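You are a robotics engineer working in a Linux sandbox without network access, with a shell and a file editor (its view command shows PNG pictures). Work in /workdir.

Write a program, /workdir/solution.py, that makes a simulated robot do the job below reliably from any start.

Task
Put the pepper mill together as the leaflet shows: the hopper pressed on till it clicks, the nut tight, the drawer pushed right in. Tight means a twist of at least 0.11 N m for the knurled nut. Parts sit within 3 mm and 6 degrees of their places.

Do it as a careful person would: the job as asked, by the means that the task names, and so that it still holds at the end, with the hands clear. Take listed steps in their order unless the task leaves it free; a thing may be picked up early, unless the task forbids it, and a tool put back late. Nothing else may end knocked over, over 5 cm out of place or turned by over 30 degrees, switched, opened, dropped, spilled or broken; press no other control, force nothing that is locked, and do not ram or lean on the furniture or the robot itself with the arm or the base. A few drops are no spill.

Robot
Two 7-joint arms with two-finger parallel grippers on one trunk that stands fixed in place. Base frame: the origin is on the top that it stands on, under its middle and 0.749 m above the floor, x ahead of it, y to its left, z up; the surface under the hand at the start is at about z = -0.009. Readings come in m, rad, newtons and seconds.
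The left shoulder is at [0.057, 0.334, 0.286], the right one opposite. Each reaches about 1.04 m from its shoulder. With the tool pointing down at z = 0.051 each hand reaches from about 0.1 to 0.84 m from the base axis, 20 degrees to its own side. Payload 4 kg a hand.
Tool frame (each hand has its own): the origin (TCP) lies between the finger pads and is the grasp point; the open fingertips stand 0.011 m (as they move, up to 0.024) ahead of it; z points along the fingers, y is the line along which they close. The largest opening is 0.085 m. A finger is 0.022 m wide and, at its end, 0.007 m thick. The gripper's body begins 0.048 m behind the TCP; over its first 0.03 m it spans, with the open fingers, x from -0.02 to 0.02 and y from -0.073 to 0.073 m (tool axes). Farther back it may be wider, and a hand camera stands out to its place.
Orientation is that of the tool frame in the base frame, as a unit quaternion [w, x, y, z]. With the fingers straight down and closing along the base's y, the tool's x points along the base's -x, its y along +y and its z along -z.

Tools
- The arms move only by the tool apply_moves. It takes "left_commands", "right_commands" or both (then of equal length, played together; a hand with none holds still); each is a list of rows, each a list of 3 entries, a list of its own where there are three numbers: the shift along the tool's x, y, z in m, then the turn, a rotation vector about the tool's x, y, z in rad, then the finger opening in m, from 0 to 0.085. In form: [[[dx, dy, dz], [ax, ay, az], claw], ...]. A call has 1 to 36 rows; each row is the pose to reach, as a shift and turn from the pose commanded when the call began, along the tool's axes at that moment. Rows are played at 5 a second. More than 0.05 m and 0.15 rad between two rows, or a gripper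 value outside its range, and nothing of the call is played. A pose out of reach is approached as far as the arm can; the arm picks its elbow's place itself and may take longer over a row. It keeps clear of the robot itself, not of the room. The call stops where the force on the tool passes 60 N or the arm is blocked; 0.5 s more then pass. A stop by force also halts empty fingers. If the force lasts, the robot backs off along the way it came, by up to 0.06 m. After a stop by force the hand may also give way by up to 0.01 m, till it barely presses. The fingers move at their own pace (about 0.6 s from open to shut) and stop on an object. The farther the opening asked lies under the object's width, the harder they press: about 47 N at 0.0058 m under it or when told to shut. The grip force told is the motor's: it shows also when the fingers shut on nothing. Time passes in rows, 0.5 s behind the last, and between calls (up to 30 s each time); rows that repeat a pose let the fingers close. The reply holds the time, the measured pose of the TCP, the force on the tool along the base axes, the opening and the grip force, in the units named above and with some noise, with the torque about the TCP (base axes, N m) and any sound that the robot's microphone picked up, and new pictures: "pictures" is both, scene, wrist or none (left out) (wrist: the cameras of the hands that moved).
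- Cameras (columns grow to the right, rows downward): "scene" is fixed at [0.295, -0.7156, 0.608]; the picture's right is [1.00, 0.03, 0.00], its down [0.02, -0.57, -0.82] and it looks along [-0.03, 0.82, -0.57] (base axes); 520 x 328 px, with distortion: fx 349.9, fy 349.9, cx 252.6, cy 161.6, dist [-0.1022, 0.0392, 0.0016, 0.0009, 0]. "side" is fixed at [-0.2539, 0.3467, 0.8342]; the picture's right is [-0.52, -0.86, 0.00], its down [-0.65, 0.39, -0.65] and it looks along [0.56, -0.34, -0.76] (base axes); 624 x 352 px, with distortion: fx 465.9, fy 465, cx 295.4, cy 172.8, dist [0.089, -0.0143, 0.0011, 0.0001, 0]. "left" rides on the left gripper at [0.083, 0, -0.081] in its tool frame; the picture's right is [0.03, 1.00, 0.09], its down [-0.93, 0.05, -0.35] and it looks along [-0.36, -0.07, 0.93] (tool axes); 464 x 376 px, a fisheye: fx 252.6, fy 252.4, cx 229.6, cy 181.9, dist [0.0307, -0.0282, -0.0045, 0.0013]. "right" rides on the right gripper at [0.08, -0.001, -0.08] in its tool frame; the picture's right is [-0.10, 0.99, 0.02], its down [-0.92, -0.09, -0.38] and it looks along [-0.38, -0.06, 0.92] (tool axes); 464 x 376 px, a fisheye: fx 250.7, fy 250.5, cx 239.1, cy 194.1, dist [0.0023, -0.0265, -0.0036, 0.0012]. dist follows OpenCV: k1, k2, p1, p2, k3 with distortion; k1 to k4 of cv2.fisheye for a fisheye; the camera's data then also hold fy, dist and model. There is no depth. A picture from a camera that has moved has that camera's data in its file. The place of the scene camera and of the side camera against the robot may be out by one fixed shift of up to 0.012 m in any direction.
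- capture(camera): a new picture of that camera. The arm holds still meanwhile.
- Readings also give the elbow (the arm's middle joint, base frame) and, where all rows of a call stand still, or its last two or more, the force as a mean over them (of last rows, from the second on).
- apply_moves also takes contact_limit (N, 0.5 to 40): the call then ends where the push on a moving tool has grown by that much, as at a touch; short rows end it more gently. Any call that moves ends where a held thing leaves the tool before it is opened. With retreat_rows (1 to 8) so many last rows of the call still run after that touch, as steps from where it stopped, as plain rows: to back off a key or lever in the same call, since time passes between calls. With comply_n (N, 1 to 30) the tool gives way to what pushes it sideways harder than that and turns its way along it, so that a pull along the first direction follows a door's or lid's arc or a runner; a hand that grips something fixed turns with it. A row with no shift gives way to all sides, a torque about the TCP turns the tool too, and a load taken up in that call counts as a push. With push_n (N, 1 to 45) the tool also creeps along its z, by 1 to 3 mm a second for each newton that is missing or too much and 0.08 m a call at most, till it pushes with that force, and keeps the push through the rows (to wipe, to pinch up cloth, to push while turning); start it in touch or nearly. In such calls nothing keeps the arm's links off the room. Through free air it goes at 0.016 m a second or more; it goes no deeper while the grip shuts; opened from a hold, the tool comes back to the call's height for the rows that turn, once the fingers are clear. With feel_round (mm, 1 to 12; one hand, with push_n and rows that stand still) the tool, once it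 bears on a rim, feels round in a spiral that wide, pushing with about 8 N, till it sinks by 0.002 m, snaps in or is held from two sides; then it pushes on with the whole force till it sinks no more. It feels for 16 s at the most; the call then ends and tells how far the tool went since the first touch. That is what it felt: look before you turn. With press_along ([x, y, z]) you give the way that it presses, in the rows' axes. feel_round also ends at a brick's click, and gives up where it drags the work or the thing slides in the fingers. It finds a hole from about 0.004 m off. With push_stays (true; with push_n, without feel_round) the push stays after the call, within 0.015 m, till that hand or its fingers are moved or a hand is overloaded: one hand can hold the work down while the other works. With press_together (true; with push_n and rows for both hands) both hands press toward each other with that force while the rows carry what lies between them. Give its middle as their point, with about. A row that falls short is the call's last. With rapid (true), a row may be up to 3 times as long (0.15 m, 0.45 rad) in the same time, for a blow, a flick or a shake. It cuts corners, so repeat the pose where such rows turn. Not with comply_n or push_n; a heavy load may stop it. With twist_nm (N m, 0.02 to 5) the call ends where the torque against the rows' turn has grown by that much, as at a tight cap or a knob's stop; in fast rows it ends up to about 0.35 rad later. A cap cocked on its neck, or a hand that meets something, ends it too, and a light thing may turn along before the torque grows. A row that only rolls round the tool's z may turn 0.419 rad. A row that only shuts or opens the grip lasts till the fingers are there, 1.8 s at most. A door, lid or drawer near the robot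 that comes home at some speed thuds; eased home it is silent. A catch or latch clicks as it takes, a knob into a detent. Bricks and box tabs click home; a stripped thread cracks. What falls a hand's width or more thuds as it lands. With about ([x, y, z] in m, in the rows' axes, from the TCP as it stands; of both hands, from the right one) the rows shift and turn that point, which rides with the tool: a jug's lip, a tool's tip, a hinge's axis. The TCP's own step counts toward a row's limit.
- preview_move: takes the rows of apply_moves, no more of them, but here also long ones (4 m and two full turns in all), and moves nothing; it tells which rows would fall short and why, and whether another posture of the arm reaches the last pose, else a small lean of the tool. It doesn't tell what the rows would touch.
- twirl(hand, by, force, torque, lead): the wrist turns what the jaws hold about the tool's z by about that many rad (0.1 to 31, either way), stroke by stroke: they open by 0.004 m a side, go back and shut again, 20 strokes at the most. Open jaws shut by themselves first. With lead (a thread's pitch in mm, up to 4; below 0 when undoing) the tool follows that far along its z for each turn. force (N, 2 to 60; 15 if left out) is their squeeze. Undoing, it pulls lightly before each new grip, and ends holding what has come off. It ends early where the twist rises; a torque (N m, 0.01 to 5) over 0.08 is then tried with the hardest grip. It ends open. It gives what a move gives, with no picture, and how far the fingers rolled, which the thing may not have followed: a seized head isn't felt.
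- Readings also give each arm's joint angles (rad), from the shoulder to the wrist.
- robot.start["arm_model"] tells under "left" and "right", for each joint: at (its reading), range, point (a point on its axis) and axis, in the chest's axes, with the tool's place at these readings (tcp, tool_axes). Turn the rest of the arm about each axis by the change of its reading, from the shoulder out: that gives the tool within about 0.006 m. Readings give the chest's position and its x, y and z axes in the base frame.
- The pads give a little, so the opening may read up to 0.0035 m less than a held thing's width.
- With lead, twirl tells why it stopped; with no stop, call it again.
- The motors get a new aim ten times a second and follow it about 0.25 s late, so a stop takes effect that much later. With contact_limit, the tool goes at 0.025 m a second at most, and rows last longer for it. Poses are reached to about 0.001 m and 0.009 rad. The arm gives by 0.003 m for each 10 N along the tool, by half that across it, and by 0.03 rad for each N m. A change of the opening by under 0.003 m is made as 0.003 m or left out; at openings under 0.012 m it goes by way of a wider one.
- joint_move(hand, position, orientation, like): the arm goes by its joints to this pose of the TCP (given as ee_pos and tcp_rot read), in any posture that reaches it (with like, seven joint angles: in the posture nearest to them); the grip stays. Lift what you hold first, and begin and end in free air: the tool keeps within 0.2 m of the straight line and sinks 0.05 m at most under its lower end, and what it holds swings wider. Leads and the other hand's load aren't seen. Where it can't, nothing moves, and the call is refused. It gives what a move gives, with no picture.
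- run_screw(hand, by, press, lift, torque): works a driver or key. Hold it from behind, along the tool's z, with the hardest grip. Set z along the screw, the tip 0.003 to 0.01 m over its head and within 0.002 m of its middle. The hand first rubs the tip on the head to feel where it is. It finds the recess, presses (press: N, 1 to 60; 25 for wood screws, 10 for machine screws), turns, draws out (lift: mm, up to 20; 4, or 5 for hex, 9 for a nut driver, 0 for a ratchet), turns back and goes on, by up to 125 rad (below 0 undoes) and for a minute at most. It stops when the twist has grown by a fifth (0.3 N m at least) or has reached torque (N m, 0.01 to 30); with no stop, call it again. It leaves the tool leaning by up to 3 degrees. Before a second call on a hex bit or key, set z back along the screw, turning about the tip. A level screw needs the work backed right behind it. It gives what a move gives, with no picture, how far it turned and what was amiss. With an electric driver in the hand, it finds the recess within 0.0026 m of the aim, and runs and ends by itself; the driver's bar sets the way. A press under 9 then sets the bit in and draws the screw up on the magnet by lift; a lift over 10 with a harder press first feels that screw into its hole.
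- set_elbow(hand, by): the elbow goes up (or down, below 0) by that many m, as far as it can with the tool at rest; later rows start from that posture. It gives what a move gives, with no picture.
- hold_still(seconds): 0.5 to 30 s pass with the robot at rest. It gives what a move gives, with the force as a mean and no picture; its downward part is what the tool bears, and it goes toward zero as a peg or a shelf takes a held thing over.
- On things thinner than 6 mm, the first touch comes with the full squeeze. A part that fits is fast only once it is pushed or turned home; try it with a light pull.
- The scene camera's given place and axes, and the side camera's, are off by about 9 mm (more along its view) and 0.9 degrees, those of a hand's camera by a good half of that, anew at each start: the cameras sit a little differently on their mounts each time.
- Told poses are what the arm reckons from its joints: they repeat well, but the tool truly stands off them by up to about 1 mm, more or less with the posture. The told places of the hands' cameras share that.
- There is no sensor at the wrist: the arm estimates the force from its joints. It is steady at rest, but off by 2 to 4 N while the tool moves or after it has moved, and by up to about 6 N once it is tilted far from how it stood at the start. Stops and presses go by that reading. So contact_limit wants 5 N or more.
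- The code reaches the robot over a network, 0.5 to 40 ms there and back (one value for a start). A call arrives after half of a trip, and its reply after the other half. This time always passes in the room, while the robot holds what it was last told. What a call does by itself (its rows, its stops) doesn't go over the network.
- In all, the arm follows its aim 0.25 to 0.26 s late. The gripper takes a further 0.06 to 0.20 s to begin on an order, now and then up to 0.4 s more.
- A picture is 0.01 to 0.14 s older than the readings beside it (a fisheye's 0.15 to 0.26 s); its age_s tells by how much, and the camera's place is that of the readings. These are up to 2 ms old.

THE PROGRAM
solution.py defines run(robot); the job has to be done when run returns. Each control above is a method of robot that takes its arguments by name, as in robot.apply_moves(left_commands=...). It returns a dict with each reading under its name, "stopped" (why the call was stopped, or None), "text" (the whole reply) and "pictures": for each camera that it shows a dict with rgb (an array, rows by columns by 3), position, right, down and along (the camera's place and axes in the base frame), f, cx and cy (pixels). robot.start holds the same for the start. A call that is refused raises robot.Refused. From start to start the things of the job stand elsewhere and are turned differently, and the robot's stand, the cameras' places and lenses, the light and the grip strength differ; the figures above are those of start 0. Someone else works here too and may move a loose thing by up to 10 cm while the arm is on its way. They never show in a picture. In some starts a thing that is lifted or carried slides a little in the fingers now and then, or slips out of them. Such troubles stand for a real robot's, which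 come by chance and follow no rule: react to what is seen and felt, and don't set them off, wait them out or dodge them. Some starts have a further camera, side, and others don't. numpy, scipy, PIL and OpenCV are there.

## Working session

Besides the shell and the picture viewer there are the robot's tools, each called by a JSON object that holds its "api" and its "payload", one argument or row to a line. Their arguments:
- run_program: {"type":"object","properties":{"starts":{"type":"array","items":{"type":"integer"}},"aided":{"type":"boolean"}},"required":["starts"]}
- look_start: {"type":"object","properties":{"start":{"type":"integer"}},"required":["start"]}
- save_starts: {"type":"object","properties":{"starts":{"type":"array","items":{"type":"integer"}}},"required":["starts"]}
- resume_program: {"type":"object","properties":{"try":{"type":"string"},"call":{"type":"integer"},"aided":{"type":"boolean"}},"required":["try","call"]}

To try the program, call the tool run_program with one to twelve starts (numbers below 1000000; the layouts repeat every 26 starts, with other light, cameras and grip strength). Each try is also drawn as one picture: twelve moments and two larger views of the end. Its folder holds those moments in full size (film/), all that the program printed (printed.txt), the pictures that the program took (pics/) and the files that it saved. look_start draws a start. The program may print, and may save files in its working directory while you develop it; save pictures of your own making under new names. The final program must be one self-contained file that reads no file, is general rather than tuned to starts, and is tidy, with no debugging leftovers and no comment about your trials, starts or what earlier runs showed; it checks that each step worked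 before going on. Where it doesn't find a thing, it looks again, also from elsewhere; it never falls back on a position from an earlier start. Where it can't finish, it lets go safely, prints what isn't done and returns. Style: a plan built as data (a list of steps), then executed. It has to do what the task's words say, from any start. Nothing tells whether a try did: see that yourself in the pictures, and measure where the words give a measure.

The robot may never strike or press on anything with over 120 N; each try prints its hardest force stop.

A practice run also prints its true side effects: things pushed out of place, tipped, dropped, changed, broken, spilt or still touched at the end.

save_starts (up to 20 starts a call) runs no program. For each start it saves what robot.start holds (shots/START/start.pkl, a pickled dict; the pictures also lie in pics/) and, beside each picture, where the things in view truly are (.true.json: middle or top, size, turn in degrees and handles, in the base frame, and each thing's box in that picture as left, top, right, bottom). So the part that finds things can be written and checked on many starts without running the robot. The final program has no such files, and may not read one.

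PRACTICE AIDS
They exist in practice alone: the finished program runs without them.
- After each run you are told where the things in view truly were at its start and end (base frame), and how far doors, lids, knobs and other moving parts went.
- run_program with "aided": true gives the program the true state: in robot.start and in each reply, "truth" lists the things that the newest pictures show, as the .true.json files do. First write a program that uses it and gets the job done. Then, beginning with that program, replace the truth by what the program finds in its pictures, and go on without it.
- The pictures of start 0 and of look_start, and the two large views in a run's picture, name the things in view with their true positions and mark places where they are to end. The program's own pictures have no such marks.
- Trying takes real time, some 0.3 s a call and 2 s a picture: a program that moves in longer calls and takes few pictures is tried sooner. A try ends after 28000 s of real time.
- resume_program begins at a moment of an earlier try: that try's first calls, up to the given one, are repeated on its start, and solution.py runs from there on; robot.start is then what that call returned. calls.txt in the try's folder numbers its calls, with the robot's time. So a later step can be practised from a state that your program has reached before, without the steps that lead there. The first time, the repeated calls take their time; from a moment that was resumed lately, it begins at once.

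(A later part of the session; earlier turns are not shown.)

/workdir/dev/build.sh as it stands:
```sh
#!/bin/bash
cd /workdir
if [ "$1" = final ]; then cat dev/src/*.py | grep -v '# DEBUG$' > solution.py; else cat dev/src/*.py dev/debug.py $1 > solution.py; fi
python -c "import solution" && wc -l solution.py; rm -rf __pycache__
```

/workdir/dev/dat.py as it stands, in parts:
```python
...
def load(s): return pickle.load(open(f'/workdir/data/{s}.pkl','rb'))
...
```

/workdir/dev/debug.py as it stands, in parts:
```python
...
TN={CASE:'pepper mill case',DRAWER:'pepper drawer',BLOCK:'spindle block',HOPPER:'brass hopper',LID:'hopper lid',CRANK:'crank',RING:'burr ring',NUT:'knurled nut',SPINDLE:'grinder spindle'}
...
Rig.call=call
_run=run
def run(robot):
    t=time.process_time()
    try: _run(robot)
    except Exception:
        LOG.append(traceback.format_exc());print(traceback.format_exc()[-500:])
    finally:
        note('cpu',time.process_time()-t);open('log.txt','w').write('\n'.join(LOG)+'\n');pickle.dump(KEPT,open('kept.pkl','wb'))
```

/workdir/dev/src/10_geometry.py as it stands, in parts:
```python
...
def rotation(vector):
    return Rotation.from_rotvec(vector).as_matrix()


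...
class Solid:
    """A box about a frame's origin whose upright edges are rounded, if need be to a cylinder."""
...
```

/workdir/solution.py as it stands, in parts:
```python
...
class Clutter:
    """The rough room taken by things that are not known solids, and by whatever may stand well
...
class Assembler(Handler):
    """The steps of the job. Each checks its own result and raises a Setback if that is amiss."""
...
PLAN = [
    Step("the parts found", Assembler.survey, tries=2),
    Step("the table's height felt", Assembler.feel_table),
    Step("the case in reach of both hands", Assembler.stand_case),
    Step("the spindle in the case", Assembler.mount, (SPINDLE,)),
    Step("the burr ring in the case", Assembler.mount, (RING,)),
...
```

View /workdir/start0/pics/000_scene.png

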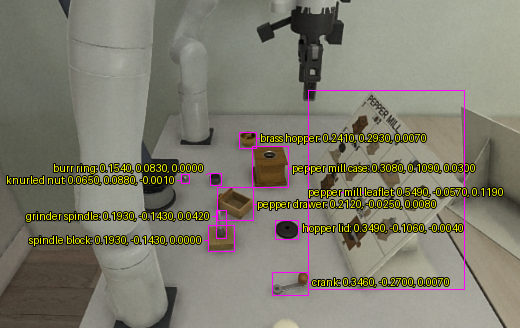

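```bash
cd /workdir && python - <<'E'
import re
p='dev/src/10_geometry.py';s=open(p).read()
s=s.replace('''    return Rotation.from_rotvec(vector).as_matrix()
''','''    vector = np.array(vector, float)
    return Rotation.from_rotvec(vector.reshape(-1, 3)).as_matrix().reshape(vector.shape + (3,))
''')
open(p,'w').write(s)
p='dev/debug.py';s=open(p).read()
s=s.replace('''_run=run
''','''_run=run
STATES={}
_carry=carry_out
def carry_out(A,step):
    n=PLAN.index(step);sc=A.scene
    if not A.held:
        STATES[n]=dict(call=CALLS[0],gauge=sc.gauge.copy(),known=sc.known.copy(),boards=[(b.frame,b.half) for b in sc.boards],
            places={k.name:f.copy() for k,f in sc.places.items()},mounted={k.name:f.copy() for k,f in sc.mounted.items()},worker=A.worker and A.worker.name,
            claws=[a.claw for a in A.rig.arms],readings={k:v for k,v in A.rig.readings.items() if k!='pictures'},
            extra={k:copy.deepcopy(v) for k,v in vars(A).items() if k not in('rig','scene','worker','held','barred')})
        if sc.clutter: STATES['clutter']=dict(sides=sc.clutter.sides,gaps=np.float16(sc.clutter.gaps))
    return _carry(A,step)
''').replace("pickle.dump(KEPT,open('kept.pkl','wb'))","pickle.dump(KEPT,open('kept.pkl','wb'));pickle.dump(STATES,open('states.pkl','wb'))")
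open(p,'w').write(s)
E
cat > dev/resume.sh <<'E'
#!/bin/bash
# usage: resume.sh runs/NNN_startS step [laststep]
cd /workdir
cat > /tmp/res.py <<P
def _run(robot):
    S=pickle.load(open('/workdir/$1/states.pkl','rb'));s=S[$2]
    start=dict(s['readings']);start.update(robot.start)
    class R:
        def __getattr__(self,k): return start if k=='start' else getattr(robot,k)
    A=Assembler(R());sc=A.scene;K={k.name:k for k in TN};CALLS[0]=s['call']
    sc.gauge[:]=s['gauge'];sc.known=s['known'];sc.boards=[Solid(*b) for b in s['boards']]
    sc.places={K[k]:f for k,f in s['places'].items()};sc.mounted={K[k]:f for k,f in s['mounted'].items()}
    sc.clutter=Clutter.__new__(Clutter);sc.clutter.sides=S['clutter']['sides'];sc.clutter.gaps=np.float64(S['clutter']['gaps'])
    for a,c in zip(A.rig.arms,s['claws']):
        a.claw=c
        if a.name==s['worker']: A.worker=a
    vars(A).update(s['extra'])
    if 'experiment' in globals(): return experiment(A)
    for step in PLAN[$2:${3:-99}+1]:
        if not carry_out(A,step): break
P
cat /tmp/res.py $4 > /tmp/res2.py
dev/build.sh /tmp/res2.py
python -c "import pickle;print('call',pickle.load(open('/workdir/$1/states.pkl','rb'))[$2]['call'])"
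E
chmod +x dev/resume.sh; dev/build.sh; python -c "
import solution as s, numpy as np
print(s.rotation(np.zeros((0,3))).shape, s.rotation(np.zeros((2,4,3))).shape, s.rotation([0,0,1]).shape)"; rm -rf __pycache__; cat runs/022_start9/log.txt | head -30
```

```text
1822 solution.py
(0, 3, 3) (2, 4, 3, 3) (3, 3)
[0] == the parts found 0.0 0
[4]   > joint_move None [] 
[14]   > joint_move None [] 
[18]   > joint_move None [] 
[23]   > joint_move None [] 
[33]   > joint_move None [] 
[42]   > joint_move None [] 
[46]   > joint_move None [] 
[51]   > joint_move None [] 
[59] search lid [0.4, 0.06, 0.06]
[59] search case [0.45, 0.01, 0.01]
[59] search drawer [0.35, 0.06, 0.06]
[59] search spindle block [0.44, 0.07, 0.07]
[59] search hopper [0.44, 0.06, 0.05]
[59] search crank [0.24, 0.02, 0.02]
[59] search burr ring [0.4, 0.1, 0.09]
[59] search nut [0.42, 0.11, 0.07]
[59] == the table's height felt 103.5 59
Traceback (most recent call last):
  File "solution.py", line 1806, in run
    try: _run(robot)
         ~~~~^^^^^^^
  File "solution.py", line 1769, in run
    if not carry_out(assembler, step):
           ~~~~~~~~~^^^^^^^^^^^^^^^^^
  File "solution.py", line 1758, in carry_out
    step.action(assembler, *step.arguments)
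    ~~~~~~~~~~~^^^^^^^^^^^^^^^^^^^^^^^^^^^^
  File "solution.py", line 1375, in feel_table
    costs = [costs + self.upright_strain(arm, spots, 0.03) + 2 * length(spots - place_of(scene.places[CASE]))
```

{"api": "run_program", "payload": {
  "starts": [9],
  "aided": true
}}

```text
start 9: the program ran to its end; ended at 1152 s after 626 calls; force stops 0; side effects: none; picture: runs/023_start9/film.png
truly, at the start (base frame, m): pepper mill case middle [0.347, -0.052, 0.034], turned 20.0 degrees; grinder spindle middle [0.524, -0.046, 0.046], turned -134.0 degrees; burr ring middle [0.216, -0.021, 0.004], turned 103.0 degrees; hopper lid middle [0.465, -0.232, -0.001], turned -54.0 degrees; crank middle [0.362, -0.203, 0.01], turned 66.0 degrees; pepper drawer middle [0.241, -0.109, 0.012], turned 117.0 degrees; brass hopper middle [0.117, -0.15, 0.01], turned -109.0 degrees; knurled nut middle [0.248, 0.028, 0.003], turned -104.0 degrees; pepper mill leaflet middle [0.431, 0.21, 0.135], turned -6.0 degrees; spindle block middle [0.524, -0.046, 0.004], turned -11.0 degrees; brass finial middle [0.612, -0.048, 0.004], turned 52.0 degrees; brass finial middle [0.646, -0.081, 0.004], turned 17.0 degrees; pillar candle middle [0.723, 0.038, 0.024], turned 23.0 degrees; brass finial middle [0.698, -0.054, 0.004], turned -1.0 degrees; wide pane middle [0.77, -0.049, 0.056], turned 92.0 degrees
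truly, at the end (base frame, m): pepper mill case middle [0.346, -0.044, 0.034], turned 16.0 degrees; grinder spindle middle [0.345, -0.044, 0.09], turned -161.0 degrees; burr ring middle [0.346, -0.044, 0.074], turned 31.0 degrees; hopper lid middle [0.345, -0.045, 0.113], turned -128.0 degrees; crank middle [0.374, -0.036, 0.134], turned 16.0 degrees; pepper drawer middle [0.349, -0.06, 0.022], turned 16.0 degrees; brass hopper middle [0.346, -0.044, 0.091], turned 166.0 degrees; knurled nut middle [0.346, -0.044, 0.137], turned 166.0 degrees
the crank on the spindle's square: the crank has been moved
the crank pointing as on the leaflet: the crank is not seen on the mill
the crank pointing as on the leaflet: the crank is not seen on the mill
The pepper mill is put together.
```

```bash
cd /workdir && grep -v joint_move runs/023_start9/log.txt | cut -c1-260 | sed -n '9,400p'
```

```text
[59] search nut [0.4, 0.13, 0.08]
[59] == the table's height felt 103.7 59
[69] table -0.004859775875292478 -0.0049783060088974505
[70] == the case in reach of both hands 147.8 70
[86] track case 1 0.4 [2.37 1.97]
[86] shades [0.03949267701629767, -0.09609484625133094, 0.046688163563592386, 0.7731505267281878]
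[86]   err case [0.08 0.07 1.75] -0.5
[86] places [(array([ 0.35, -0.05]), -1.23, -1.2, 'right'), (array([ 0.38, -0.03]), -1.23, 0.23, 'left')]
[86] == the spindle in the case 171.0 86
[86] hold spindle ('right', 0.0, 10) 0.0
[98] track spindle block 2 0.32 [ 1.01 -0.07]
[98] hold spindle ('right', 0.0, 10) 0.0
[101] track spindle block 1 0.65 [-0.05 -0.47]
[101]   err spindle block [-1.29  0.05  1.26] 89.7
[107] grip spindle 9.7 10.0 [ 0.99  0.09 -0.7 ]
[113]   in hand 22 spindle [0.26 0.28 2.28] tilt 0
[113] track case 1 0.41 [-1.53  0.67]
[119]   in hand 23 spindle [ 0.08 -0.72  1.48] tilt 0
[119] track case 1 0.42 [-0.62 -1.85]
[119]   err case [-1.76 -0.24  1.59] -0.3
[125] lower spindle [0. 0. 0.] 0.0 False -0.7 [0.22 0.27] [-1.  -0.3  3.5]
[129] == the burr ring in the case 238.0 129
[129] hold burr ring ('right', 0.0, 32.5) 0.23
[138] track burr ring 2 0.32 [ 2.62 -1.32]
[138] hold burr ring ('right', 0.0, 32.5) 0.23
[144] track burr ring 1 0.43 [-0.41  1.35]
[144]   err burr ring [-0.9  -0.35  1.  ] 
[150] grip burr ring 32.5 32.6 [0.71 0.44 0.01]
[155]   in hand 28 burr ring [-0.35  0.01  1.39] tilt 0
[155] track case 1 0.42 [-0.16  0.7 ]
[160]   in hand 29 burr ring [-0.62 -0.33  0.99] tilt 0
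[160] track case 1 0.39 [ 0.33 -0.89]
[160]   err case [-0.77  0.02  1.39] -0.3
[166] lower burr ring [0. 0. 0.] 0.0 False -0.4 [-0.08  0.25] [1.4 0.7 4.7]
[170] == the hopper clicked on 297.8 170
[170] hold hopper ('left', 0.0, 57) 0.5
[182] track hopper 2 0.48 [2.48 0.25]
[182] hold hopper ('left', 0.0, 57) 0.5
[185] track hopper 1 0.47 [-0.52 -0.61]
[185]   err hopper [ 0.16 -0.64  0.99] 
[191] grip hopper 56.4 57.2 [ 0.34  0.54 -0.41]
[197]   in hand 34 hopper [ 0.39 -0.7   1.34] tilt 0
[197] track case 1 0.38 [2.56 0.95]
[202]   in hand 35 hopper [0.1  0.19 1.44] tilt 0
[202] track case 1 0.41 [-1.42 -2.64]
[202]   err case [ 1.14 -0.16  1.06] -0.9
[208] lower hopper [0. 0. 0.] 0.0 True 1.3 [0.25 0.48] [0.3 1.  0.1]
[209]   > apply_moves None [] snap
[209] heard snap 24
[213] == the lid on the hopper 367.6 213
[213] hold lid ('right', 0.0, 57) 0.0
[224] track lid 2 0.4 [ 1.08 -0.13]
[224] hold lid ('right', 0.0, 57) 0.0
[227] track lid 1 0.6 [-1.23 -0.69]
[227]   err lid [-1.06  0.3   0.96] 
[233] table felt -1.5041812772411869
[238] grip lid 56.4 57.2 [-0.04 -0.1  -0.18]
[243]   in hand 40 lid [-0.14  0.59 -0.73] tilt 0
[243] track case 1 0.39 [-1.38 -0.05]
[248]   in hand 41 lid [ 0.35 -0.79 -0.32] tilt 0
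[248] track case 1 0.4 [ 0.6 -0.5]
[248]   err case [-0.96  0.52  0.98] 0.6
[254] lower lid [0. 0. 0.] 0.0 False -1.2 [ 0.07 -0.05] [0.3 1.5 3.6]
[258] == the crank on the spindle's square 434.1 258
[258] hold crank ('left', 0.0, 20.5) 0.5
[269] track crank 2 0.0 [-1.13  0.23]
[269] search crank [0.19, 0.04, 0.0]
[269] !! the crank has been moved
[269] == the crank on the spindle's square 455.0 269
[269] hold crank ('left', 0.0, 20.5) 7.0
[277] track crank 2 0.2 [ 2.31 -0.93]
[277] hold crank ('left', 0.0, 20.5) 7.23
[282] track crank 1 0.44 [-2.1  1.1]
[282]   err crank [ 0.43 -1.35  1.1 ] -0.5
[288] table felt 0.21857005743692107
[293] grip crank 19.9 20.6 [ 0.43 -0.07  0.46]
[298]   in hand 48 crank [ 0.16 -0.6   1.22] tilt 0
[298] track case 1 0.37 [ 3.04 -0.96]
[303]   in hand 49 crank [-0.03  1.08  0.66] tilt 0
[303] track case 1 0.41 [-1.44  0.56]
[303]   err case [ 1.45 -0.28  0.99] -0.0
[309] lower crank [0. 0. 0.] -0.8 True 6.1 [-0.06  0.27] [ 0.2  0.9 -0.6]
[316] lower crank [0. 0. 0.] -0.7 True 0.6 [0.2  0.29] [0.5 0.6 1.8]
[320] == the nut on the thread 526.5 320
[320] hold nut ('right', 0.0, 21.5) 0.0
[332] track nut 2 0.21 [ 0.92 -0.52]
[332] hold nut ('right', 0.0, 21.5) 0.0
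[338] track nut 1 0.41 [ 1.5 -0.7]
[338]   err nut [-0.18 -0.31  1.02] 
[344] grip nut 20.7 21.6 [0.1  0.48 0.24]
[349]   in hand 54 nut [-0.54  1.11  0.36] tilt 0
[349] track case 1 0.36 [-1.85  1.18]
[354]   in hand 55 nut [-0.11 -0.66  0.26] tilt 0
[354] track case 1 0.29 [-0.71 -2.72]
[354]   err case [-0.68 -0.43  0.93] 0.4
[360] lower nut [0. 0. 0.] 0.0 True -0.2 [0.45 0.53] [ 1.4 -0.7  0.9]
[364] == the nut tight 592.3 364
[367] track case 1 0.34 [0.05 0.83]
[372] track case 1 0.33 [-0.65 -0.36]
[372]   err case [-0.98  0.21  0.83] 0.5
[372] crank [0.27, 0.27, 0.27, 0.27, 0.14] [-107.44    9.2 ]
[372] post 0.40128153218677526 [[-0.21, -0.26, 0.94, 0.28], [-0.06, 0.97, 0.25, -0.07], [-0.98, -0.0, -0.22, 0.14]] (array([-1.72,  1.04,  0.  ,  1.7 ,  1.11,  1.52,  0.36]), 0.479330887019886)
[390] twirl None 12.008 [-0.6  0.4 -2.2] [0.   0.01] 
[392] track case 1 0.33 [-0.85 -1.1 ]
[400] twirl None 12.008 [ 0.  -0.1 -1.3] [0.   0.01] 
[402] track case 1 0.32 [ 0.53 -0.5 ]
[410]   > twirl the twist at the wrist rose to the torque asked for [] 
[410] twirl the twist at the wrist rose to the torque asked for 10.978 [-0.9 -1.8 -2.3] [-0.  0.] 
[412] track case 1 0.37 [ 0.87 -2.15]
[420]   > twirl the twist at the wrist rose to the torque asked for [] 
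[420] twirl the twist at the wrist rose to the torque asked for 0.157 [ 0.  -1.1  0.2] [-0.    0.01] 
[428] == the crank pointing as on the leaflet 847.5 428
[432] track case 1 0.38 [ 0.72 -0.81]
[437] track case 1 0.3 [-0.66 -0.22]
[437]   err case [-0.96  0.57  0.75] -0.0
[437] crank [0.28, 0.28, 0.17, 0.15, 0.14] [-147.58    6.67]
[456] track case 1 0.42 [0.79 0.59]
[461] track case 1 0.31 [0.41 0.28]
[461]   err case [-1.01  0.28  0.69] 0.1
[461] crank [0.22, 0.22, 0.15, 0.15, 0.15] [13.27  7.8 ]
[461] !! the crank is not seen on the mill
[461] == the crank pointing as on the leaflet 902.9 461
[464] track case 1 0.31 [ 0.12 -0.01]
[469] track case 1 0.42 [-0.33 -0.15]
[469]   err case [-1.07  0.2   0.65] 0.1
[469] crank [0.27, 0.27, 0.23, 0.15, 0.13] [12.71  2.89]
[479]   > apply_moves stopped in row 1 (right hand): the held thing left the tool; the commanded pose is now the measured one [] 
[486] track case 1 0.36 [0.15 0.19]
[491] track case 1 0.4 [-0.6 -0.3]
[491]   err case [-1.28  0.24  0.58] 0.1
[491] crank [0.24, 0.22, 0.16, 0.15, 0.15] [13.81  5.23]
[491] !! the crank is not seen on the mill
[491] == the crank pointing as on the leaflet 947.1 491
[494] track case 1 0.39 [-0.12  0.05]
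[499] track case 1 0.37 [0.41 0.1 ]
[499]   err case [-1.24  0.34  0.52] 0.1
[499] crank [0.27, 0.27, 0.16, 0.15, 0.14] [13.55  3.01]
[514] track case 1 0.35 [ 0.15 -0.15]
[519] track case 1 0.36 [-1.03 -0.46]
[519]   err case [-1.7  -0.05  0.45] 0.1
[519] crank [0.28, 0.28, 0.15, 0.15, 0.13] [18.3   4.71]
[519] == the drawer in its opening 982.4 519
[519] hold drawer None 14.0
[519] hold drawer ('left', 0.0, 57) 2.33
[532] track drawer 2 0.35 [ 1.58 -1.  ]
[532] hold drawer ('left', 0.0, 57) 2.33
[536] track drawer 1 0.43 [-0.26  0.83]
[536]   err drawer [-0.16 -0.79  1.  ] -0.5
[542] grip drawer 56.8 57.1 [ 0.55  0.39 -0.1 ]
[550] hold drawer ('right', -0.3, 62.5) 2.27
[561] track drawer 2 0.47 [-1.6  -0.11]
[561] hold drawer ('right', -0.3, 62.5) 2.27
[565] track drawer 1 0.34 [0.22 0.57]
[565]   err drawer [-1.07  0.04  0.35] 0.3
[571] grip drawer 62.3 62.6 [-0.31  0.1  -0.7 ]
[575]   in hand 80 drawer [ 0.71 -0.56  0.37] tilt 0
[575] track case 1 0.0 [0.66 1.22]
[575] search case [0.1, 0.07, 0.04]
[578]   in hand 81 drawer [ 1.29  0.25 -0.32] tilt 17
[583]   in hand 82 drawer [-0.03 -0.13 -0.55] tilt 17
[583] search case [0.49, 0.05, 0.04]
[588]   in hand 83 drawer [ 0.68 -0.88  0.08] tilt 0
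[588] track case 1 0.23 [ 2.94 -2.47]
[588]   err case [-0.63  1.23  0.33] -0.7
[596] floor 0.2024481180698514
[602] slid False [ 0.9 -1.4 -3. ]
[604] == the drawer right in 1123.5 604
[608] track case 1 0.32 [ 0.   -0.66]
[611] track case 1 0.31 [-0.18 -0.14]
[611]   err case [-0.68  0.46  0.35] -0.1
[611] drawer [0.14, 0.2, 0.13, 0.12, 0.24, 0.51, 0.51, 0.25, 0.15, 0.1, 0.1] [33.39 -0.2  10.  ] -0.020679057325629423
[615] pushed False [ 2.  -0.3  0.7] 
[621] track case 1 0.19 [-1.02  2.31]
[624] track case 1 0.19 [-0.23  1.75]
[624] search case [0.29, 0.08, 0.07]
[624]   err case [-1.66 -0.19  0.36] 0.6
[624] drawer [0.42, 0.25, 0.23, 0.15, 0.15, 0.11, 0.12, 0.12, 0.12, 0.13, 0.11] [ 5.69 -0.72 10.  ] -0.003810626291020278
[624] == the hands clear 1145.6 624
[626] cpu 44.239634226
```

View /workdir/runs/023_start9/film.png

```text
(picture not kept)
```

```bash
cd /workdir; ls -la runs/023_start9 runs/023_start9/film | head -50; df -h . | tail -1; cat runs/023_start9/printed.txt | cut -c1-300; tail -5 runs/023_start9/calls.txt
```

```text
runs/023_start9:
total 51352
drwxr-xr-x  4 agent agent     4096 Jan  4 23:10 .
drwxr-xr-x 48 agent agent     4096 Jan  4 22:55 ..
-rw-r--r--  1 agent agent    14537 Jan  1  1970 calls.txt
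drwxr-xr-x  2 agent agent     4096 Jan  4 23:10 film
-rw-r--r--  1 agent agent  1523358 Jan  1  1970 film.png
-rw-r--r--  1 agent agent 46496362 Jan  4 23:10 kept.pkl
-rw-r--r--  1 agent agent    10103 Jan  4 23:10 log.txt
drwxr-xr-x  2 agent agent    12288 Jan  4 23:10 pics
-rw-r--r--  1 agent agent      237 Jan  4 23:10 printed.txt
-rw-r--r--  1 agent agent    89904 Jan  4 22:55 solution.py
-rw-r--r--  1 agent agent  4412911 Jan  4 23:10 states.pkl

runs/023_start9/film:
total 3044
drwxr-xr-x 2 agent agent   4096 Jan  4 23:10 .
drwxr-xr-x 4 agent agent   4096 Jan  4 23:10 ..
-rw-r--r-- 1 agent agent 288779 Jan  1  1970 00_0s.png
-rw-r--r-- 1 agent agent 250864 Jan  1  1970 01_34s.png
-rw-r--r-- 1 agent agent 252066 Jan  1  1970 02_61s.png
-rw-r--r-- 1 agent agent 243016 Jan  1  1970 03_103s.png
-rw-r--r-- 1 agent agent 252128 Jan  1  1970 04_178s.png
-rw-r--r-- 1 agent agent 264739 Jan  1  1970 05_252s.png
-rw-r--r-- 1 agent agent 250755 Jan  1  1970 06_320s.png
-rw-r--r-- 1 agent agent 248778 Jan  1  1970 07_446s.png
-rw-r--r-- 1 agent agent 248424 Jan  1  1970 08_612s.png
-rw-r--r-- 1 agent agent 260813 Jan  1  1970 09_899s.png
-rw-r--r-- 1 agent agent 246163 Jan  1  1970 10_998s.png
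-rw-r--r-- 1 agent agent 277276 Jan  1  1970 11_1152s.png
/dev/vda        252G  3.2G   78G   4% /
the crank on the spindle's square: the crank has been moved
the crank pointing as on the leaflet: the crank is not seen on the mill
the crank pointing as on the leaflet: the crank is not seen on the mill
The pepper mill is put together.
622 1144.9 s apply_moves
623 1145.6 s apply_moves
624 1145.7 s capture
625 1151.1 s apply_moves
626 1151.9 s apply_moves
```

{"api": "run_program", "payload": {
  "starts": [0,1,2,3,4,5,6,7],
  "aided": true
}}

```text
start 0: the program ran to its end; ended at 1142 s after 632 calls; force stops 0; side effects: none; picture: runs/024_start0/film.png
truly, at the start (base frame, m): pepper mill case middle [0.308, 0.109, 0.03], turned -174.0 degrees; grinder spindle middle [0.193, -0.143, 0.042], turned -69.0 degrees; burr ring middle [0.154, 0.083, 0.0], turned -99.0 degrees; hopper lid middle [0.349, -0.106, -0.004], turned -152.0 degrees; crank middle [0.346, -0.27, 0.007], turned 17.0 degrees; pepper drawer middle [0.212, -0.025, 0.008], turned -124.0 degrees; brass hopper middle [0.241, 0.293, 0.007], turned -116.0 degrees; knurled nut middle [0.065, 0.088, -0.001], turned 94.0 degrees; pepper mill leaflet middle [0.549, -0.057, 0.119], turned -82.0 degrees; spindle block middle [0.193, -0.143, 0.0], turned -84.0 degrees
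truly, at the end (base frame, m): pepper mill case middle [0.314, 0.101, 0.03], turned -177.0 degrees; grinder spindle middle [0.314, 0.102, 0.085], turned 88.0 degrees; burr ring middle [0.314, 0.101, 0.069], turned -1.0 degrees; hopper lid middle [0.314, 0.102, 0.107], turned -54.0 degrees; crank middle [0.285, 0.1, 0.127], turned -177.0 degrees; pepper drawer middle [0.312, 0.116, 0.018], turned -177.0 degrees; brass hopper middle [0.314, 0.101, 0.085], turned -34.0 degrees; knurled nut middle [0.313, 0.102, 0.13], turned -67.0 degrees
The pepper mill is put together.

start 1: the program ran to its end; ended at 1227 s after 761 calls; force stops 0; side effects: none; picture: runs/024_start1/film.png
truly, at the start (base frame, m): pepper mill case middle [0.128, 0.125, 0.035], turned -134.0 degrees; grinder spindle middle [0.148, -0.064, 0.047], turned -67.0 degrees; burr ring middle [0.24, 0.499, 0.005], turned -100.0 degrees; hopper lid middle [0.315, 0.02, 0.001], turned 100.0 degrees; crank middle [0.221, -0.196, 0.012], turned 151.0 degrees; pepper drawer middle [0.326, 0.149, 0.013], turned 84.0 degrees; brass hopper middle [0.292, 0.292, 0.012], turned -1.0 degrees; knurled nut middle [0.159, 0.209, 0.004], turned 117.0 degrees; pepper mill leaflet middle [0.525, -0.001, 0.139], turned -98.0 degrees; spindle block middle [0.148, -0.064, 0.005], turned -120.0 degrees
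truly, at the end (base frame, m): pepper mill case middle [0.146, 0.093, 0.035], turned 161.0 degrees; grinder spindle middle [0.146, 0.094, 0.092], turned -54.0 degrees; burr ring middle [0.146, 0.094, 0.075], turned -13.0 degrees; hopper lid middle [0.146, 0.094, 0.116], turned 169.0 degrees; crank middle [0.171, 0.113, 0.134], turned 36.0 degrees; pepper drawer middle [0.326, 0.149, 0.013], turned 84.0 degrees; brass hopper middle [0.146, 0.093, 0.093], turned 55.0 degrees; knurled nut middle [0.146, 0.095, 0.143], turned -172.0 degrees
the case in reach of both hands: the right hand was stopped: stopped in row 13 (right hand): the held thing left the tool; the commanded pose is now the measured one
the hopper clicked on: the hopper did not go into its seat
the nut tight: the nut did not come tight
the nut tight: the crank is not seen on the mill
the nut tight: the crank is not seen on the mill
the nut tight: the crank is not seen on the mill
the nut tight: the crank is not seen on the mill
Not done: the nut tight; the crank pointing as on the leaflet; the drawer in its opening; the drawer right in

start 2: the program ran to its end; ended at 1252 s after 695 calls; force stops 0; side effects: none; picture: runs/024_start2/film.png
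truly, at the start (base frame, m): pepper mill case middle [0.283, -0.009, 0.033], turned -105.0 degrees; grinder spindle middle [0.076, -0.109, 0.046], turned 142.0 degrees; burr ring middle [0.254, 0.22, 0.002], turned 100.0 degrees; hopper lid middle [0.111, 0.092, -0.002], turned -9.0 degrees; crank middle [0.369, -0.259, 0.009], turned 161.0 degrees; pepper drawer middle [0.284, 0.112, 0.011], turned -143.0 degrees; brass hopper middle [0.034, 0.173, 0.009], turned -130.0 degrees; knurled nut middle [0.23, 0.306, 0.001], turned 20.0 degrees; pepper mill leaflet middle [0.521, 0.129, 0.122], turned -70.0 degrees; pillar candle middle [0.366, -0.328, 0.027], turned -31.0 degrees; brass finial middle [0.279, -0.275, 0.002], turned -38.0 degrees; brass finial middle [0.179, -0.244, 0.002], turned -64.0 degrees; wide pane middle [0.241, -0.411, 0.058], turned 4.0 degrees; brass finial middle [0.239, -0.358, 0.002], turned -86.0 degrees
truly, at the end (base frame, m): pepper mill case middle [0.249, -0.03, 0.033], turned 4.0 degrees; grinder spindle middle [0.249, -0.03, 0.091], turned 99.0 degrees; burr ring middle [0.249, -0.03, 0.074], turned 19.0 degrees; hopper lid middle [0.249, -0.03, 0.114], turned -94.0 degrees; crank middle [0.28, -0.028, 0.135], turned 4.0 degrees; pepper drawer middle [0.25, -0.045, 0.021], turned 4.0 degrees; brass hopper middle [0.249, -0.03, 0.091], turned 142.0 degrees; knurled nut middle [0.25, -0.03, 0.138], turned -9.0 degrees
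the crank on the spindle's square: the left hand touched something too early
The pepper mill is put together.

start 3: the program ran to its end; ended at 1516 s after 870 calls; force stops 0; side effects: none; picture: runs/024_start3/film.png
truly, at the start (base frame, m): pepper mill case middle [0.246, -0.098, 0.035], turned 106.0 degrees; grinder spindle middle [0.185, -0.241, 0.048], turned -74.0 degrees; burr ring middle [0.36, 0.119, 0.003], turned -75.0 degrees; hopper lid middle [0.378, -0.102, -0.001], turned -26.0 degrees; crank middle [0.288, -0.316, 0.01], turned -179.0 degrees; pepper drawer middle [0.187, 0.015, 0.012], turned -5.0 degrees; brass hopper middle [0.059, 0.149, 0.01], turned -94.0 degrees; knurled nut middle [0.078, -0.06, 0.002], turned 107.0 degrees; pepper mill leaflet middle [0.548, -0.072, 0.132], turned -86.0 degrees; pillar candle middle [0.349, -0.391, 0.028], turned -44.0 degrees; lantern leaflet middle [0.591, -0.753, 0.132], turned -85.0 degrees; wide pane middle [0.243, -0.525, 0.051], turned 3.0 degrees; brass finial middle [0.277, -0.461, 0.003], turned -85.0 degrees; wide pane middle [0.245, -0.564, 0.051], turned 3.0 degrees; brass finial middle [0.272, -0.387, 0.003], turned -82.0 degrees; narrow pane middle [0.247, -0.604, 0.051], turned 3.0 degrees
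truly, at the end (base frame, m): pepper mill case middle [0.233, -0.104, 0.035], turned 104.0 degrees; grinder spindle middle [0.233, -0.104, 0.094], turned 18.0 degrees; burr ring middle [0.234, -0.104, 0.077], turned -64.0 degrees; hopper lid middle [0.233, -0.104, 0.117], turned -22.0 degrees; crank middle [0.226, -0.073, 0.139], turned 103.0 degrees; pepper drawer middle [0.249, -0.101, 0.022], turned 104.0 degrees; brass hopper middle [0.233, -0.104, 0.094], turned -92.0 degrees; knurled nut middle [0.233, -0.103, 0.142], turned 116.0 degrees
the hopper clicked on: the hopper did not go into its seat
the crank pointing as on the leaflet: the crank does not point as on the leaflet
The pepper mill is put together.

start 4: the program ran to its end; ended at 1349 s after 709 calls; force stops 0; side effects: mill drawer is still touched; picture: runs/024_start4/film.png
truly, at the start (base frame, m): pepper mill case middle [0.381, 0.068, 0.032], turned -160.0 degrees; grinder spindle middle [0.27, -0.152, 0.044], turned 49.0 degrees; burr ring middle [0.38, -0.065, 0.003], turned 122.0 degrees; hopper lid middle [0.134, -0.004, -0.001], turned -107.0 degrees; crank middle [0.231, -0.266, 0.01], turned -63.0 degrees; pepper drawer middle [0.109, 0.115, 0.011], turned -23.0 degrees; brass hopper middle [0.229, 0.368, 0.01], turned 86.0 degrees; knurled nut middle [0.229, 0.085, 0.002], turned 0.0 degrees; pepper mill leaflet middle [0.565, -0.084, 0.136], turned -94.0 degrees; spindle block middle [0.27, -0.152, 0.004], turned -101.0 degrees; brass finial middle [0.305, -0.323, 0.005], turned -77.0 degrees; pillar candle middle [0.354, -0.407, 0.028], turned -81.0 degrees
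truly, at the end (base frame, m): pepper mill case middle [0.398, 0.016, 0.032], turned -167.0 degrees; grinder spindle middle [0.398, 0.016, 0.086], turned -171.0 degrees; burr ring middle [0.398, 0.017, 0.07], turned -136.0 degrees; hopper lid middle [0.399, 0.016, 0.107], turned -22.0 degrees; crank middle [0.371, 0.009, 0.127], turned -166.0 degrees; pepper drawer middle [0.578, -0.345, 0.738], turned -20.0 degrees; brass hopper middle [0.398, 0.016, 0.086], turned 161.0 degrees; knurled nut middle [0.397, 0.016, 0.13], turned 87.0 degrees
the drawer right in: the case has been moved
the drawer right in: the drawer is not right in
the drawer right in: the right hand did not get to its place
the drawer right in: the drawer is not seen in the case
the drawer right in: the drawer is not seen in the case
Not done: the drawer right in

start 5: the program ran to its end; ended at 1029 s after 664 calls; force stops 0; side effects: none; picture: runs/024_start5/film.png
truly, at the start (base frame, m): pepper mill case middle [0.353, -0.203, 0.037], turned 124.0 degrees; grinder spindle middle [0.182, -0.293, 0.049], turned 104.0 degrees; burr ring middle [0.206, -0.093, 0.007], turned 170.0 degrees; hopper lid middle [0.368, -0.321, 0.003], turned -7.0 degrees; crank middle [0.246, -0.189, 0.014], turned -130.0 degrees; pepper drawer middle [0.215, 0.004, 0.015], turned 51.0 degrees; brass hopper middle [0.284, 0.199, 0.014], turned -29.0 degrees; knurled nut middle [0.227, 0.115, 0.006], turned 163.0 degrees; pepper mill leaflet middle [0.543, -0.15, 0.134], turned -92.0 degrees; pillar candle middle [0.297, -0.456, 0.028], turned -73.0 degrees; brass finial middle [0.244, -0.418, 0.007], turned -62.0 degrees; spindle block middle [0.182, -0.293, 0.007], turned -91.0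 degrees; brass finial middle [0.188, -0.39, 0.007], turned -88.0 degrees; brass finial middle [0.236, -0.5, 0.007], turned -110.0 degrees; wide pane middle [0.193, -0.565, 0.059], turned 0.0 degrees
truly, at the end (base frame, m): pepper mill case middle [0.075, -0.152, 0.037], turned 125.0 degrees; grinder spindle middle [0.075, -0.151, 0.093], turned 137.0 degrees; burr ring middle [0.075, -0.152, 0.077], turned -153.0 degrees; hopper lid middle [0.075, -0.152, 0.116], turned 25.0 degrees; crank middle [0.097, -0.129, 0.134], turned 47.0 degrees; pepper drawer middle [0.215, 0.004, 0.015], turned 51.0 degrees; brass hopper middle [0.075, -0.152, 0.094], turned -2.0 degrees; knurled nut middle [0.075, -0.151, 0.145], turned -162.0 degrees
the case in reach of both hands: joint_move was refused: it found no way there; nothing moved
the hopper clicked on: the hopper did not go into its seat
the nut tight: the crank is not seen on the mill
the nut tight: the crank is not seen on the mill
the nut tight: the crank is not seen on the mill
the nut tight: the crank is not seen on the mill
the nut tight: the crank is not seen on the mill
Not done: the nut tight; the crank pointing as on the leaflet; the drawer in its opening; the drawer right in

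start 6: the program ran to its end; ended at 412 s after 239 calls; force stops 0; side effects: mill ring is still touched; picture: runs/024_start6/film.png
truly, at the start (base frame, m): pepper mill case middle [0.305, -0.131, 0.04], turned -174.0 degrees; grinder spindle middle [0.334, -0.264, 0.053], turned 30.0 degrees; burr ring middle [0.258, 0.165, 0.009], turned 62.0 degrees; hopper lid middle [0.146, -0.255, 0.004], turned 168.0 degrees; crank middle [0.214, -0.352, 0.016], turned -179.0 degrees; pepper drawer middle [0.105, -0.094, 0.017], turned 127.0 degrees; brass hopper middle [0.049, 0.132, 0.016], turned -154.0 degrees; knurled nut middle [0.271, -0.006, 0.008], turned 15.0 degrees; pepper mill leaflet middle [0.545, -0.203, 0.126], turned -83.0 degrees; pillar candle middle [0.377, -0.472, 0.031], turned -47.0 degrees; spindle block middle [0.334, -0.264, 0.009], turned -75.0 degrees; brass finial middle [0.253, -0.417, 0.009], turned -94.0 degrees; brass finial middle [0.293, -0.504, 0.009], turned -88.0 degrees; wide pane middle [0.276, -0.567, 0.065], turned 2.0 degrees; brass finial middle [0.187, -0.433, 0.009], turned -140.0 degrees; wide pane middle [0.277, -0.612, 0.065], turned 2.0 degrees
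truly, at the end (base frame, m): pepper mill case middle [0.306, -0.131, 0.04], turned -174.0 degrees; grinder spindle middle [0.306, -0.131, 0.098], turned 170.0 degrees; burr ring middle [0.589, -0.329, 0.737], turned 161.0 degrees; hopper lid middle [0.146, -0.255, 0.004], turned 168.0 degrees; crank middle [0.214, -0.352, 0.016], turned -179.0 degrees; pepper drawer middle [0.105, -0.094, 0.017], turned 127.0 degrees; brass hopper middle [0.049, 0.132, 0.016], turned -154.0 degrees; knurled nut middle [0.271, -0.006, 0.008], turned 15.0 degrees
the burr ring in the case: the right hand was stopped on its way up
the burr ring in the case: the burr ring has been moved
the burr ring in the case: the right hand was stopped on its way up
the burr ring in the case: the burr ring was not where it had been seen
the burr ring in the case: the fingers did not close on the burr ring as they should
Not done: the burr ring in the case; the hopper clicked on; the lid on the hopper; the crank on the spindle's square; the nut on the thread; the nut tight; the crank pointing as on the leaflet; the drawer in its opening; the drawer right in

start 7: the program ran to its end; ended at 1360 s after 645 calls; force stops 0; side effects: none; picture: runs/024_start7/film.png
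truly, at the start (base frame, m): pepper mill case middle [0.303, -0.189, 0.03], turned 21.0 degrees; grinder spindle middle [0.16, -0.107, 0.042], turned -9.0 degrees; burr ring middle [0.091, 0.035, 0.0], turned -88.0 degrees; hopper lid middle [0.3, -0.048, -0.005], turned 126.0 degrees; crank middle [0.086, -0.215, 0.007], turned 22.0 degrees; pepper drawer middle [0.176, -0.002, 0.008], turned 47.0 degrees; brass hopper middle [0.233, 0.214, 0.007], turned 142.0 degrees; knurled nut middle [0.107, 0.183, -0.001], turned 128.0 degrees; pepper mill leaflet middle [0.505, -0.114, 0.116], turned -81.0 degrees; pillar candle middle [0.337, -0.393, 0.023], turned -53.0 degrees; wide pane middle [0.221, -0.468, 0.055], turned 3.0 degrees; wide pane middle [0.223, -0.512, 0.055], turned 3.0 degrees; narrow pane middle [0.226, -0.556, 0.055], turned 3.0 degrees; narrow pane middle [0.228, -0.6, 0.055], turned 3.0 degrees; lantern leaflet middle [0.524, -0.73, 0.116], turned -99.0 degrees; brass finial middle [0.247, -0.327, 0.0], turned -64.0 degrees
truly, at the end (base frame, m): pepper mill case middle [0.302, -0.182, 0.03], turned 18.0 degrees; grinder spindle middle [0.303, -0.182, 0.086], turned 13.0 degrees; burr ring middle [0.302, -0.182, 0.07], turned -160.0 degrees; hopper lid middle [0.302, -0.182, 0.109], turned 50.0 degrees; crank middle [0.331, -0.173, 0.129], turned 18.0 degrees; pepper drawer middle [0.307, -0.197, 0.018], turned 18.0 degrees; brass hopper middle [0.302, -0.182, 0.087], turned 61.0 degrees; knurled nut middle [0.303, -0.181, 0.132], turned -16.0 degrees
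The pepper mill is put together.
```

```bash
cd /workdir; cat > dev/lg.sh <<'E'
#!/bin/bash
# lg.sh run from to  : condensed log between call numbers
awk -v a=${2:-0} -v b=${3:-99999} '{n=$1; gsub(/[\[\]]/,"",n); if(n+0>=a && n+0<=b || $1 !~ /^\[/) print}' /workdir/runs/$1/log.txt | grep -v 'joint_move None' | grep -Ev "${4:-XXXX}" | cut -c1-200
E
chmod +x dev/lg.sh; dev/lg.sh 024_start6 120 300 'search (lid|case|drawer|spindle|hopper|crank|nut)'
```

```text
[124] lower spindle [0.8 0.  0. ] 1.05 True 3.0 [ 0.69 -0.56] [0.4 0.7 1.7]
[131] lower spindle [0.4  0.69 0.  ] 1.05 True 3.0 [ 0.29 -0.56] [-0.1  0.4  1.9]
[138] lower spindle [-0.4   0.69  0.  ] 1.05 True 2.8 [ 0.49 -0.66] [-0.2  0.3  2.5]
[142] == the burr ring in the case 254.9 142
[142] hold burr ring ('right', 0.0, 32.5) 0.5
[153] track burr ring 2 0.42 [ 0.75 -1.14]
[153] hold burr ring ('right', 0.0, 32.5) 0.5
[156] track burr ring 1 0.45 [-0.78 -0.26]
[156]   err burr ring [ 1.16 -0.4   0.36] 
[162] grip burr ring 33.6 33.5 [ 0.43 -0.77  0.  ]
[164]   > apply_moves stopped in row 5 (right hand): the held thing left the tool; the commanded pose is now the measured one [] thud
[164] !! the right hand was stopped on its way up
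[164] == the burr ring in the case 290.0 164
[165] hold burr ring ('right', 0.0, 32.5) 0.5
[174] track burr ring 2 0.0 [0.49 0.1 ]
[174] search burr ring [0.45]
[174] !! the burr ring has been moved
[174] == the burr ring in the case 303.4 174
[174] hold burr ring ('right', 0.0, 32.5) 0.5
[182] track burr ring 2 0.35 [-0.61  0.44]
[182] hold burr ring ('right', 0.0, 32.5) 0.5
[185] track burr ring 1 0.38 [-0.21 -0.14]
[185]   err burr ring [ 0.57 -0.01  0.54] 
[191] grip burr ring 33.6 33.5 [0.24 0.05 0.28]
[193]   > apply_moves stopped in row 6 (right hand): the held thing left the tool; the commanded pose is now the measured one [] thud
[193] !! the right hand was stopped on its way up
[193] == the burr ring in the case 325.8 193
[194] hold burr ring ('right', 0.0, 32.5) 0.5
[203] track burr ring 2 0.0 [-1.69 -2.78]
[203] search burr ring [0.11]
[214] search burr ring [0.23, 0.06, 0.05]
[214] !! the burr ring was not where it had been seen
[214] == the burr ring in the case 359.2 214
[214] hold burr ring ('right', 0.0, 32.5) 1.97
[225] track burr ring 2 0.12 [-0.16 -3.28]
[225] search burr ring [0.11, 0.01, 0.0]
[225] hold burr ring ('right', 0.0, 32.5) 1.49
[230] track burr ring 1 0.13 [3.15 2.03]
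[230] search burr ring [0.12]
[230]   err burr ring [ 0.6  -0.54  1.55] 
[236] grip burr ring 38.0 33.5 [0.61 0.43 0.08]
[236] !! the fingers did not close on the burr ring as they should
[236] == the hands clear 403.8 236
[239] cpu 32.012355285
```

```bash
cd /workdir && dev/lg.sh 024_start1 60 720 'track|hold|in hand|  err'
```

```text
[69] search lid [0.68, 0.08, 0.06]
[69] search case [0.31, 0.01, 0.01]
[69] search drawer [0.4, 0.06, 0.05]
[69] search spindle block [0.5, 0.08, 0.06]
[69] search hopper [0.49, 0.11, 0.09]
[69] search crank [0.29, 0.03, 0.03]
[69] search burr ring [0.41, 0.16, 0.08]
[69] search nut [0.09, 0.06, 0.05]
[80] search nut [0.14, 0.1, 0.09]
[92] search nut [0.2, 0.07, 0.07]
[92] == the table's height felt 223.6 92
[94]   > apply_moves None ['left hand out of reach, approached as far as the arm can'] 
[103] table -0.003369379514741029 -0.00447830600889745
[104] == the case in reach of both hands 250.1 104
[121] shades [0.06447643740298782, 0.6436302750077542, 0.07181438098986764, -0.1469381426590424]
[121] places [(array([0.13, 0.13]), 2.37, 106.56, 'right'), (array([0.17, 0.08]), -0.78, 0.45, 'right')]
[140] grip case 31.7 32.1 [-0.58 -0.12 -0.05]
[142]   > apply_moves stopped in row 13 (right hand): the held thing left the tool; the commanded pose is now the measured one [] 
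[142] !! the right hand was stopped: stopped in row 13 (right hand): the held thing left the tool; the commanded pose is now the measured one
[142] == the case in reach of both hands 311.9 142
[158] search case [0.23, 0.01, 0.0]
[158] shades [0.03994066219366095, 0.7830140776565756, 0.09665189758908796, -0.10155437217637343]
[158] places [(array([0.14, 0.09]), 1.25, -0.85, 'right'), (array([0.17, 0.08]), 1.25, 0.35, 'right')]
[158] == the spindle in the case 332.6 158
[175] grip spindle 9.6 10.0 [-0.55 -0.07 -0.06]
[194] lower spindle [0. 0. 0.] 0.0 True 2.0 [0.3  0.79] [ 0.1 -0.6  0.5]
[198] == the burr ring in the case 393.7 198
[221] grip burr ring 32.4 32.6 [ 0.24  0.05 -0.3 ]
[249] grip burr ring 33.1 32.6 [-0.07 -0.05  0.37]
[267] lower burr ring [0. 0. 0.] 0.0 True 0.6 [-0.98  0.81] [-2.8 -0.9  0.6]
[271] == the hopper clicked on 512.8 271
[288] grip hopper 54.7 57.2 [-0.01 -0.06  0.64]
[306] lower hopper [0. 0. 0.] 0.0 True 6.1 [-0.31  0.  ] [-0.1 -0.7  0.6]
[313] lower hopper [0.8 0.  0. ] 0.0 True 6.4 [-0.61  0.2 ] [-0.5 -2.   0.8]
[320] lower hopper [0.4  0.69 0.  ] 0.0 True 6.2 [-0.21 -0.19] [-0.9 -1.4  1.1]
[327] lower hopper [-0.4   0.69  0.  ] 0.0 True 6.1 [-0.21 -0.29] [-0.9 -2.3  1.3]
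[334] lower hopper [-0.8  0.   0. ] 0.0 True 6.0 [-0.11 -0.1 ] [-1.3 -0.5  1.7]
[341] lower hopper [-0.4  -0.69  0.  ] 0.0 True 6.2 [ 0.09 -0.1 ] [-1.3 -1.2  0.2]
[348] lower hopper [ 0.4  -0.69  0.  ] 0.0 True 6.3 [-0.51  0.2 ] [-1.5 -1.3  0. ]
[355] lower hopper [1.6 0.  0. ] 0.0 True 6.2 [-0.31 -0.7 ] [-1.8 -0.1  0.4]
[362] lower hopper [1.13 1.13 0.  ] 0.0 True 6.7 [0.06 0.37] [-2.  -1.3  0.2]
[369] lower hopper [0.  1.6 0. ] 0.0 True 6.4 [ 0.29 -0.4 ] [-0.4 -1.5  1. ]
[376] lower hopper [-1.13  1.13  0.  ] 0.0 True 6.7 [0.12 0.27] [-0.9  0.2  0.2]
[383] lower hopper [-1.6  0.   0. ] 0.0 True 6.1 [0.09 0.  ] [-1.6 -0.8  1.1]
[390] lower hopper [-1.13 -1.13  0.  ] 0.0 True 6.2 [ 0.12 -0.36] [-1.1 -1.5  0.1]
[397] lower hopper [-0.  -1.6  0. ] 0.0 True 6.2 [0.19 0.1 ] [ 0.  -0.7  0.8]
[404] lower hopper [ 1.13 -1.13  0.  ] 0.0 True 6.3 [0.26 0.54] [-2.4 -1.7  0.4]
[405] !! the hopper did not go into its seat
[405] == the hopper clicked on 699.8 405
[432] grip hopper 55.7 57.2 [-0.48 -0.54 -0.05]
[450] lower hopper [0. 0. 0.] 0.0 True 1.6 [0.54 0.83] [-1.9  1.1 -1.9]
[453] heard  36
[457] == the lid on the hopper 783.5 457
[476] table felt -0.3809557108645605
[481] grip lid 56.9 57.2 [ 0.22 -0.72 -0.08]
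[498] lower lid [0. 0. 0.] 0.0 True 1.6 [-0.07  0.4 ] [-1.7 -1.2  1.4]
[502] == the crank on the spindle's square 851.3 502
[526] table felt -0.07357897057565926
[531] grip crank 19.9 20.6 [-0.3  -0.11 -0.24]
[547] lower crank [0. 0. 0.] -0.8 True 6.4 [-0.41 -0.79] [0.8 1.  0.8]
[554] lower crank [0. 0. 0.] -0.7 True 5.8 [-0.73  0.03] [-1.  -0.1  0.2]
[561] lower crank [0. 0. 0.] -0.6 True 1.7 [ 0.36 -0.04] [ 1.5  0.7 -0.6]
[565] == the nut on the thread 939.5 565
[578] search nut [0.1, 0.05, 0.04]
[584] search nut [0.15, 0.05, 0.04]
[590] grip nut 21.1 21.6 [-0.19  0.79 -0.15]
[605] lower nut [0. 0. 0.] 0.0 False 0.0 [ 0.32 -0.1 ] [-1.9 -2.4  6.5]
[609] == the nut tight 1015.4 609
[617] crank [0.26, 0.25, 0.16, 0.14, 0.13] [37.06  7.62]
[617] post 2.3921465581045536 [[-0.18, -0.87, 0.47, 0.11], [-0.31, 0.5, 0.81, 0.03], [-0.93, -0.0, -0.36, 0.15]] (array([-1.74,  1.02,  0.  ,  1.45,  0.34,  1.83,  0.22]), 0.17011784687056664)
[625]   > apply_moves None ['left hand out of reach, approached as far as the arm can'] 
[636]   > apply_moves None ['right hand out of reach, approached as far as the arm can'] 
[637]   > apply_moves None ['right hand out of reach, approached as far as the arm can'] 
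[638]   > apply_moves None ['right hand out of reach, approached as far as the arm can'] 
[639]   > apply_moves None ['right hand out of reach, approached as far as the arm can'] 
[641]   > apply_moves None ['right hand out of reach, approached as far as the arm can'] 
[646]   > apply_moves None ['right hand out of reach, approached as far as the arm can'] 
[647]   > apply_moves None ['right hand out of reach, approached as far as the arm can'] 
[648]   > apply_moves None ['right hand out of reach, approached as far as the arm can'] 
[649]   > apply_moves None ['right hand out of reach, approached as far as the arm can'] 
[651]   > apply_moves None ['right hand out of reach, approached as far as the arm can'] 
[653]   > apply_moves None ['right hand out of reach, approached as far as the arm can'] 
[654]   > apply_moves None ['right hand out of reach, approached as far as the arm can'] 
[656]   > apply_moves None ['right hand out of reach, approached as far as the arm can'] 
[657]   > apply_moves None ['right hand out of reach, approached as far as the arm can'] 
[658]   > apply_moves None ['right hand out of reach, approached as far as the arm can'] 
[659]   > apply_moves None ['right hand out of reach, approached as far as the arm can'] 
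[661]   > apply_moves None ['right hand out of reach, approached as far as the arm can'] 
[663]   > apply_moves None ['right hand out of reach, approached as far as the arm can'] 
[664]   > apply_moves None ['right hand out of reach, approached as far as the arm can'] 
[666]   > apply_moves None ['right hand out of reach, approached as far as the arm can'] 
[667]   > apply_moves None ['right hand out of reach, approached as far as the arm can'] 
[668]   > apply_moves None ['right hand out of reach, approached as far as the arm can'] 
[669]   > apply_moves None ['right hand out of reach, approached as far as the arm can'] 
[671]   > apply_moves None ['right hand out of reach, approached as far as the arm can'] 
[673]   > apply_moves None ['right hand out of reach, approached as far as the arm can'] 
[674]   > apply_moves None ['right hand out of reach, approached as far as the arm can'] 
[676]   > apply_moves None ['right hand out of reach, approached as far as the arm can'] 
[677]   > apply_moves None ['right hand out of reach, approached as far as the arm can'] 
[678]   > apply_moves None ['right hand out of reach, approached as far as the arm can'] 
[679]   > apply_moves None ['right hand out of reach, approached as far as the arm can'] 
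[681]   > apply_moves None ['right hand out of reach, approached as far as the arm can'] 
[686]   > apply_moves None ['right hand out of reach, approached as far as the arm can'] 
[687]   > apply_moves None ['right hand out of reach, approached as far as the arm can'] 
[688]   > apply_moves None ['right hand out of reach, approached as far as the arm can'] 
[689]   > apply_moves None ['right hand out of reach, approached as far as the arm can'] 
[691]   > apply_moves None ['right hand out of reach, approached as far as the arm can'] 
[696]   > apply_moves None ['right hand out of reach, approached as far as the arm can'] 
[697]   > apply_moves None ['right hand out of reach, approached as far as the arm can'] 
[698]   > apply_moves None ['right hand out of reach, approached as far as the arm can'] 
[699]   > apply_moves None ['right hand out of reach, approached as far as the arm can'] 
[701]   > apply_moves None ['right hand out of reach, approached as far as the arm can'] 
[706]   > apply_moves None ['right hand out of reach, approached as far as the arm can'] 
[707]   > apply_moves None ['right hand out of reach, approached as far as the arm can'] 
[708]   > apply_moves None ['right hand out of reach, approached as far as the arm can'] 
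[709]   > apply_moves None ['right hand out of reach, approached as far as the arm can'] 
[711]   > apply_moves None ['right hand out of reach, approached as far as the arm can'] 
[719]   > apply_moves None ['left hand out of reach, approached as far as the arm can'] 
```

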